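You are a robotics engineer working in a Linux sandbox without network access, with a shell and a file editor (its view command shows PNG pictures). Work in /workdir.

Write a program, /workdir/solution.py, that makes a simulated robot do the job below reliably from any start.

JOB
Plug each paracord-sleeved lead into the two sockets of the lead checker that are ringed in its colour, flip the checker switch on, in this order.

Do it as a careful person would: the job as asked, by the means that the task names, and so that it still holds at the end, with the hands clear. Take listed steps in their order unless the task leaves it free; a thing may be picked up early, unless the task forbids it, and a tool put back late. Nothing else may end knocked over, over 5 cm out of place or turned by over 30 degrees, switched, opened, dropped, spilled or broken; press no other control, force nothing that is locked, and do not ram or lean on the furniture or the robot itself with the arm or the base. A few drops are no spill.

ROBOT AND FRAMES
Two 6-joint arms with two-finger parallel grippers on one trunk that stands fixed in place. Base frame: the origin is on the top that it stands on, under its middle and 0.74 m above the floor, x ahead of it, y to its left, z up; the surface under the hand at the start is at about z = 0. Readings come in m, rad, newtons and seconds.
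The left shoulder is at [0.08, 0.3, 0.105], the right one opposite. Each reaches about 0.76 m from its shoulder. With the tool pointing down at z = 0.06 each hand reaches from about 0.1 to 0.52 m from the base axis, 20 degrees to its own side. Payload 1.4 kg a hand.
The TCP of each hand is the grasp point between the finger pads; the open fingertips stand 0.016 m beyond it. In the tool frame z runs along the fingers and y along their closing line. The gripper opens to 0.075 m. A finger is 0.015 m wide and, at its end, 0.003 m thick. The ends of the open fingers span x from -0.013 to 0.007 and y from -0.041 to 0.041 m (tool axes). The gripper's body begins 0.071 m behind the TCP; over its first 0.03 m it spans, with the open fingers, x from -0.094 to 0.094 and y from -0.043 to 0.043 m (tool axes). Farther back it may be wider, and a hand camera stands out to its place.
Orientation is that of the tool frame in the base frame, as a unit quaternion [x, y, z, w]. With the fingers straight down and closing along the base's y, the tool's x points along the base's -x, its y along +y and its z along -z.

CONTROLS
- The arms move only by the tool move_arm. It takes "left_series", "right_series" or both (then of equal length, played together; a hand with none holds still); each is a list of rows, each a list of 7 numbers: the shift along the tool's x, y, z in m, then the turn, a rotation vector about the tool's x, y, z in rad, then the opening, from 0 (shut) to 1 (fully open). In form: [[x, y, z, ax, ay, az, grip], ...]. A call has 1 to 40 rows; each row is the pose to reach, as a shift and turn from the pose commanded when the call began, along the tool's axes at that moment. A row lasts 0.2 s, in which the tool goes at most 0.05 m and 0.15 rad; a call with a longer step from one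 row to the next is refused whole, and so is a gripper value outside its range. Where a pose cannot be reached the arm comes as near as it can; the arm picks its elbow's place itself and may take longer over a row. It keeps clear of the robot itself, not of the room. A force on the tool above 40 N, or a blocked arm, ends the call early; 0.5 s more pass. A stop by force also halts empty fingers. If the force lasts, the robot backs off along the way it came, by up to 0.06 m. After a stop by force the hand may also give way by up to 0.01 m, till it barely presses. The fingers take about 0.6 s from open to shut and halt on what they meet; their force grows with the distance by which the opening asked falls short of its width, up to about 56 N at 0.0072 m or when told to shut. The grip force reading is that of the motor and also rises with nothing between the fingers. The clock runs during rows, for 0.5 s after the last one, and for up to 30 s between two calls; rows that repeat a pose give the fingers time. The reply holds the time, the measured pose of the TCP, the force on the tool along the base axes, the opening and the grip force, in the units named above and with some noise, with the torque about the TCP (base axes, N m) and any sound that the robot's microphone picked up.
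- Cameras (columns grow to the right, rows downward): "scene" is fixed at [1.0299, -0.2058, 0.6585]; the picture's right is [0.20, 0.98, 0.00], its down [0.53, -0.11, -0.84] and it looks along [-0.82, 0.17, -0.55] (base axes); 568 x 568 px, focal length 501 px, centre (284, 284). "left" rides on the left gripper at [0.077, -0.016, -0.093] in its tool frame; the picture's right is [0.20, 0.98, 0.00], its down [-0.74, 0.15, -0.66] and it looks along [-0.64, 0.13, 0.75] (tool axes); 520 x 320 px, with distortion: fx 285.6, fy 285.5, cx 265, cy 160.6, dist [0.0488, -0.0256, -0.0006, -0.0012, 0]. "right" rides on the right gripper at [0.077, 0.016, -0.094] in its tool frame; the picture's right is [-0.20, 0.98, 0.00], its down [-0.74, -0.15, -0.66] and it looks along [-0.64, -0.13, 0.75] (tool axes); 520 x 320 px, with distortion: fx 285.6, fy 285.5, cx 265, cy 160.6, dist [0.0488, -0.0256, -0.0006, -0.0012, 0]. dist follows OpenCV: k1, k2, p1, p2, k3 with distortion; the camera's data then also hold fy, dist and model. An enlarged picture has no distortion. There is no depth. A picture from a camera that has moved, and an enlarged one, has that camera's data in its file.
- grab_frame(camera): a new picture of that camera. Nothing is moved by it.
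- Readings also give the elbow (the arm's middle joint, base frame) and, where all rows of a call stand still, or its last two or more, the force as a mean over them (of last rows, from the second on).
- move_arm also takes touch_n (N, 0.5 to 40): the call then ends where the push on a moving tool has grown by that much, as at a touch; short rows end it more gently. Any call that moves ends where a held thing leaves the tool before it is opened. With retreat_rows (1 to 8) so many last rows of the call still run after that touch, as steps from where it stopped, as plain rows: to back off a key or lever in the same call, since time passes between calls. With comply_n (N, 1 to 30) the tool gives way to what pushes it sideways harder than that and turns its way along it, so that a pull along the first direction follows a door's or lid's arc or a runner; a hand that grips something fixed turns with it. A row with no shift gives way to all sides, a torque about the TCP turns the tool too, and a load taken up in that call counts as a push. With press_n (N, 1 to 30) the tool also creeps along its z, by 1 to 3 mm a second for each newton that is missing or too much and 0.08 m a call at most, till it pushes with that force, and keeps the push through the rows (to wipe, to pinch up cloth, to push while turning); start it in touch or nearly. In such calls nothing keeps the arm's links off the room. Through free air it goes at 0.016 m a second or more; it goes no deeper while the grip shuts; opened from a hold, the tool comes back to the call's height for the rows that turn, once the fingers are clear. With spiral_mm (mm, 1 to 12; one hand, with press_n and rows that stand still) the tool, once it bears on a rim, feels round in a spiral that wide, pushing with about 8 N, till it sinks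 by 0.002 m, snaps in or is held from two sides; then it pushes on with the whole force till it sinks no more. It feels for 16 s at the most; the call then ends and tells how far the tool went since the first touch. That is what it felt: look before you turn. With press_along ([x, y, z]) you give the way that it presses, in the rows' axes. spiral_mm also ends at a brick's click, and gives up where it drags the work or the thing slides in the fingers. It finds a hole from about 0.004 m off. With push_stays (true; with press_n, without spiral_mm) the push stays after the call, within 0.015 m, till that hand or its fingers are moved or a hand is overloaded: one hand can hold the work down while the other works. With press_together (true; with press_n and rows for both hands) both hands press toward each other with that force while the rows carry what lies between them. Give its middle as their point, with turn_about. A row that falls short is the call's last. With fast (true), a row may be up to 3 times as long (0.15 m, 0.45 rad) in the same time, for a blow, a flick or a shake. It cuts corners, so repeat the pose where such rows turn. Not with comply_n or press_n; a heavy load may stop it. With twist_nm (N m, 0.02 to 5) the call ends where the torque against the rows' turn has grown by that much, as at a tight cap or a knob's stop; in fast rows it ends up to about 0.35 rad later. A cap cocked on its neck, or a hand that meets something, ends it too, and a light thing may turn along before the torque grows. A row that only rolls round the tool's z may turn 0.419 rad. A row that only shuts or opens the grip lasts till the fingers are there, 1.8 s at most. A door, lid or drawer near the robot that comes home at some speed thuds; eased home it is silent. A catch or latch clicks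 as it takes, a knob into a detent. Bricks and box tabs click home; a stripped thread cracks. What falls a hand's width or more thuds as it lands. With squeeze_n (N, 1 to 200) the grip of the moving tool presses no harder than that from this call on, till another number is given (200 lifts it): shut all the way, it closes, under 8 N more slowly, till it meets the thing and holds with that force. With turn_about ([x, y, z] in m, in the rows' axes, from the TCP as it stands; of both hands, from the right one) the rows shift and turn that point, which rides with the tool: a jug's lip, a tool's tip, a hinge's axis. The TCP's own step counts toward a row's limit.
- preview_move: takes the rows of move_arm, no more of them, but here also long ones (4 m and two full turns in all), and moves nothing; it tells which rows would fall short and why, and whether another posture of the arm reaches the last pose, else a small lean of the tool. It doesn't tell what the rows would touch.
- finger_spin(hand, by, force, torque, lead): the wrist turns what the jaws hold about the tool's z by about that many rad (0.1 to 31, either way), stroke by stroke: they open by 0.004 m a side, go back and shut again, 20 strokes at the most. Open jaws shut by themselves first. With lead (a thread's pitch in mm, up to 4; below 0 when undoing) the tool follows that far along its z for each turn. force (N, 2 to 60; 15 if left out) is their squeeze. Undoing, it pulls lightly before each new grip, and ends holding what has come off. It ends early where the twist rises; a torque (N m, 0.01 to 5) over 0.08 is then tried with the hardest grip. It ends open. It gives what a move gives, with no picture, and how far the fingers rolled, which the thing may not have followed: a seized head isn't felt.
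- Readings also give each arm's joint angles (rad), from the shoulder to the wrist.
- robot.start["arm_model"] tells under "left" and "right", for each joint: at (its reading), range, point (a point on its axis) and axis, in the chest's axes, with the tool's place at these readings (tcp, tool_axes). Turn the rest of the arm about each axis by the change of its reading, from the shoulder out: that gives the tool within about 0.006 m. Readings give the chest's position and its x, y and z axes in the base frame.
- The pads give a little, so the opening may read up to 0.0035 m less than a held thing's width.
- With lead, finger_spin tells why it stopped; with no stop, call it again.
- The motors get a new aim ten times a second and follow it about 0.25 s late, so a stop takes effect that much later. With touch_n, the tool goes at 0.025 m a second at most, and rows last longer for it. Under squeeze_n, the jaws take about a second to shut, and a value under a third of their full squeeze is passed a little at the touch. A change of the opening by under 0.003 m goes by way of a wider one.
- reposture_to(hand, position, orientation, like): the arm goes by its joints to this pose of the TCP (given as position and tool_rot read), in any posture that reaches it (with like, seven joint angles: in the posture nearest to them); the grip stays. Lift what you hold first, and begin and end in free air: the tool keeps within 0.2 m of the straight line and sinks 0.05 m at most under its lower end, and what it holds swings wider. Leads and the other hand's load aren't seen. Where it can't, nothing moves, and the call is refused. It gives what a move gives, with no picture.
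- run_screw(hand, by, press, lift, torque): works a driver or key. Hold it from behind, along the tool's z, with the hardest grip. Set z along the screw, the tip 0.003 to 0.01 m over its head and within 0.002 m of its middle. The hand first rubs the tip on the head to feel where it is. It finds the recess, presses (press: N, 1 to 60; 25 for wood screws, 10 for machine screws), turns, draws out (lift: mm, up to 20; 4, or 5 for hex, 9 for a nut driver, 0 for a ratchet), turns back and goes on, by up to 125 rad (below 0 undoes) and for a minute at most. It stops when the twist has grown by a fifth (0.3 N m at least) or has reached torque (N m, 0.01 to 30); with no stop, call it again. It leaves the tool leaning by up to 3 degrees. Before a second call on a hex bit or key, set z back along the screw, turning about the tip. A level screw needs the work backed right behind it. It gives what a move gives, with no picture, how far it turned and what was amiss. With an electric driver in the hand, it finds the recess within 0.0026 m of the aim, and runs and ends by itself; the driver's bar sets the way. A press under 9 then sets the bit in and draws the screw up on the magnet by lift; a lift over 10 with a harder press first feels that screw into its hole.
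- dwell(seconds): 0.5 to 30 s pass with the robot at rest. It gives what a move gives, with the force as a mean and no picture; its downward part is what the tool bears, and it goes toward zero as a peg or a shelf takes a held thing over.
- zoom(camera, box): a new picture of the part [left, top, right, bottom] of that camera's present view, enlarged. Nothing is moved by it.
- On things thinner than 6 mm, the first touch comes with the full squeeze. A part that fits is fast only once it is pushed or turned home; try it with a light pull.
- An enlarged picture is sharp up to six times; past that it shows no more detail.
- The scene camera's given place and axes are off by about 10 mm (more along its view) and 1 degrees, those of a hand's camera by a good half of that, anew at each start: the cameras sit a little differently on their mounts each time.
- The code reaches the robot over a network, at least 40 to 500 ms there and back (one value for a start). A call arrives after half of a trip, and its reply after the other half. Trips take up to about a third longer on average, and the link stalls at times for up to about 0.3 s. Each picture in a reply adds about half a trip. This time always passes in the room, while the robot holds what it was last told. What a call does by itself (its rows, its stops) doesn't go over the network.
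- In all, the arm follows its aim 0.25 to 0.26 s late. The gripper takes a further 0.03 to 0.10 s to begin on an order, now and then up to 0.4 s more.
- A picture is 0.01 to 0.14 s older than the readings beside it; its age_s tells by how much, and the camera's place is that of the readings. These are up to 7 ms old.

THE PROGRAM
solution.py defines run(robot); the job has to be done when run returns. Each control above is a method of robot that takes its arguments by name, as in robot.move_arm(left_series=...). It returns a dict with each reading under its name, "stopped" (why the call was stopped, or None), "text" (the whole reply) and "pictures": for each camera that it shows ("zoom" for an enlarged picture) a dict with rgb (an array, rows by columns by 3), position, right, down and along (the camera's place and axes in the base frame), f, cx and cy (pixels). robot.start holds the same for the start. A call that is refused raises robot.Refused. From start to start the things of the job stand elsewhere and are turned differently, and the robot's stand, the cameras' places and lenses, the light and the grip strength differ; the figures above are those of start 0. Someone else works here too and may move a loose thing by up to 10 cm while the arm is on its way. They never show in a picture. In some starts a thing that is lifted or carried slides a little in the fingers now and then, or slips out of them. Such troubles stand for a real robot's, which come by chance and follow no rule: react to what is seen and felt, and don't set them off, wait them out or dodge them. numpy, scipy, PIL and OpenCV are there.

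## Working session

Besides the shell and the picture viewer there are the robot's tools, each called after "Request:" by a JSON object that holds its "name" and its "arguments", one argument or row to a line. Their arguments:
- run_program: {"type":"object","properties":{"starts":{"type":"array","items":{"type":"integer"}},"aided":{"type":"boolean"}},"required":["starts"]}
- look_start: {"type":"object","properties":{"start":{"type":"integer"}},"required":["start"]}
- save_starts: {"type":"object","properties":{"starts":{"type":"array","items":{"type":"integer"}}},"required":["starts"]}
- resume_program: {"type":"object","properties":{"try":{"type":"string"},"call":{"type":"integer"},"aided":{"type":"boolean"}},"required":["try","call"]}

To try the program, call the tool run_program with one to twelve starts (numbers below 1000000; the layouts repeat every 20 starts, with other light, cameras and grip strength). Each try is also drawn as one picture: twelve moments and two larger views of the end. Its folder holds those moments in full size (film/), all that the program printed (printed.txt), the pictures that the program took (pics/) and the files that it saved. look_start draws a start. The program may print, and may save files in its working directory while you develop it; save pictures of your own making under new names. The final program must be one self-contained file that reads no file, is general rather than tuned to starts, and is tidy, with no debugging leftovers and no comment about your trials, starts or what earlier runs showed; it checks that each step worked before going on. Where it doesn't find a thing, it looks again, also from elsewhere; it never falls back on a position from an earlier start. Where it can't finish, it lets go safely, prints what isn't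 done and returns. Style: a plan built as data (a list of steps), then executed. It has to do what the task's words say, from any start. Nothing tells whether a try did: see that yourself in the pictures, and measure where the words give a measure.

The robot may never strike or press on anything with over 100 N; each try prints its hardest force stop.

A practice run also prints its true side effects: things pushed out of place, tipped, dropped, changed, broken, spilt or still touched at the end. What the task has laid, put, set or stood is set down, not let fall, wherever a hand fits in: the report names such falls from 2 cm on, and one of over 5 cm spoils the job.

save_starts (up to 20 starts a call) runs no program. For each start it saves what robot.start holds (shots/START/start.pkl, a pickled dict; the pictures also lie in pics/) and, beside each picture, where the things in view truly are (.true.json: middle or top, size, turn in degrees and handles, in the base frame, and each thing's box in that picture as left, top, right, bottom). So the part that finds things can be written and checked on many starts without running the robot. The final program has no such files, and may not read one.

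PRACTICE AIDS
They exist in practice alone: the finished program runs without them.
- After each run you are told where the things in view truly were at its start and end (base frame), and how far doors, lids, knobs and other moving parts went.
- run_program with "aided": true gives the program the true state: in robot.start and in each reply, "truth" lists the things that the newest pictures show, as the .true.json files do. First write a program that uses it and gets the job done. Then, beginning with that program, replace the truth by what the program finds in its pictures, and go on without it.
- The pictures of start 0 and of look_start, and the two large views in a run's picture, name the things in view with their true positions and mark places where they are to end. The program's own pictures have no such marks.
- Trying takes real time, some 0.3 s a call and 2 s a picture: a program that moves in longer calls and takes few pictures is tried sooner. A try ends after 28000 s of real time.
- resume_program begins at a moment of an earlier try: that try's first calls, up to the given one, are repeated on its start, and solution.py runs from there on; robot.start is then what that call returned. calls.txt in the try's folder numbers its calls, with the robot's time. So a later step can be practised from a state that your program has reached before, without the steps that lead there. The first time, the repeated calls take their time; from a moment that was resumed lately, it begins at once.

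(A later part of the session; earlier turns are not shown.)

View /tmp/extra.png

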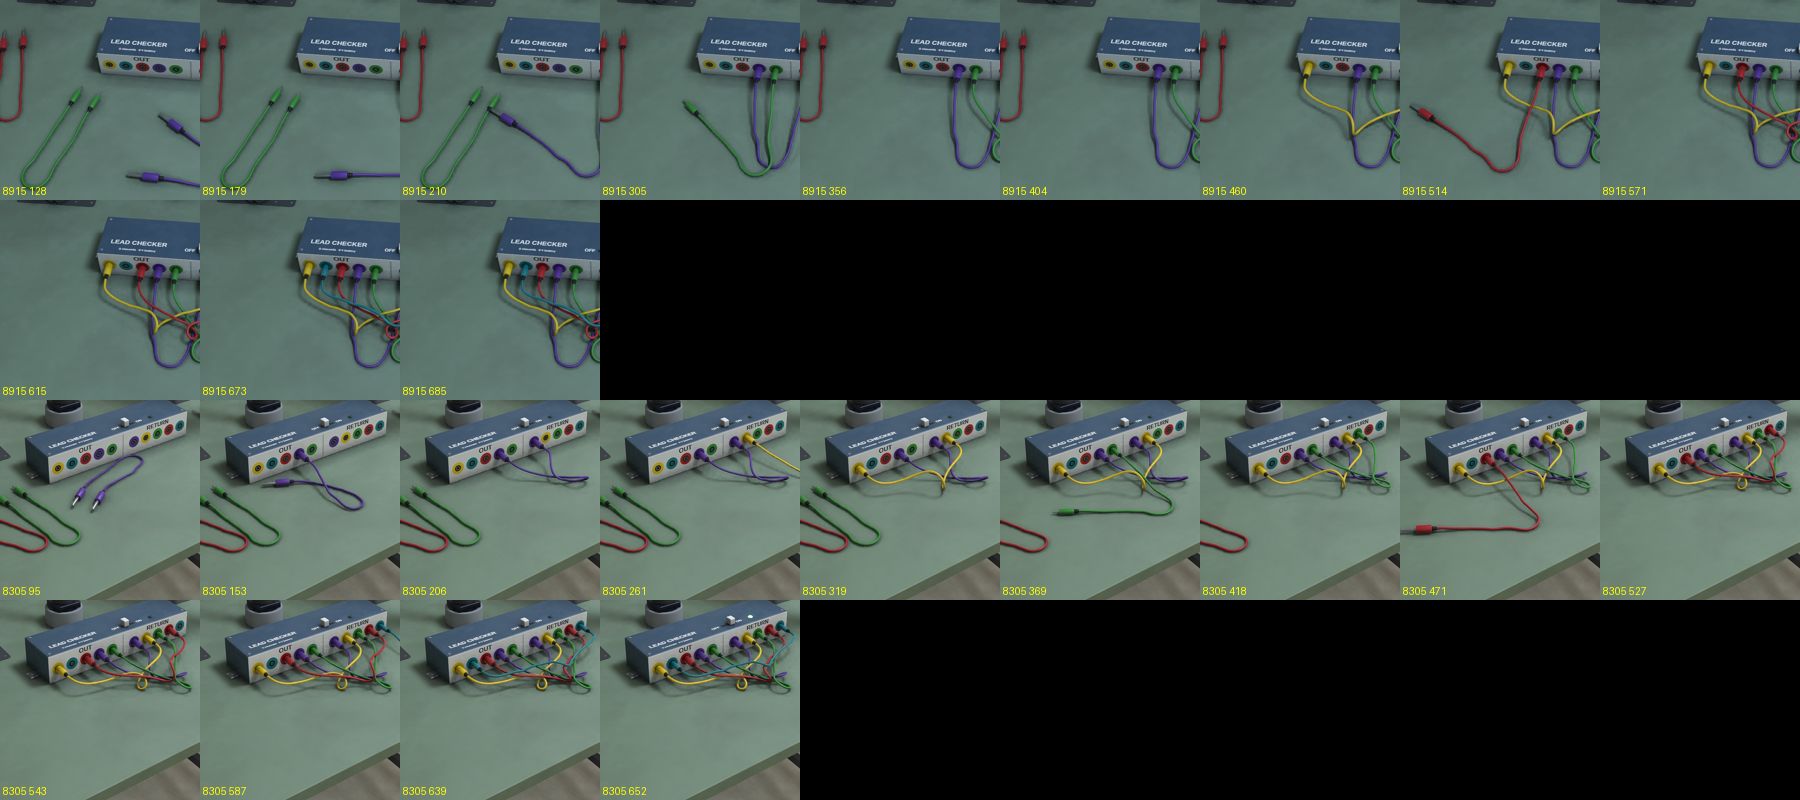

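View /tmp/ends.png

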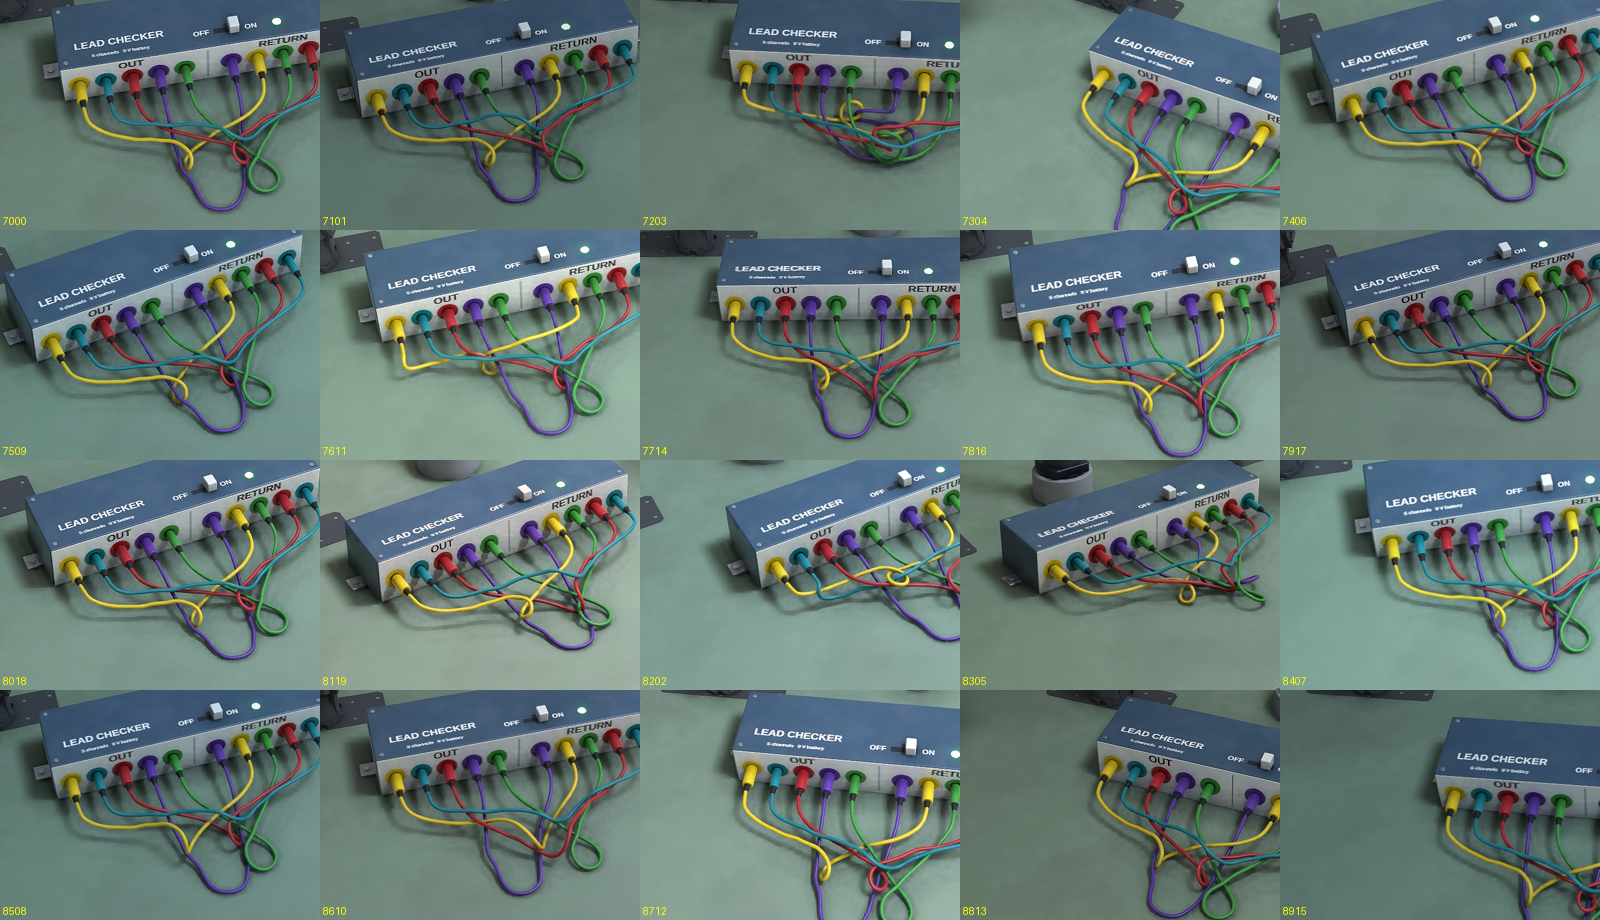

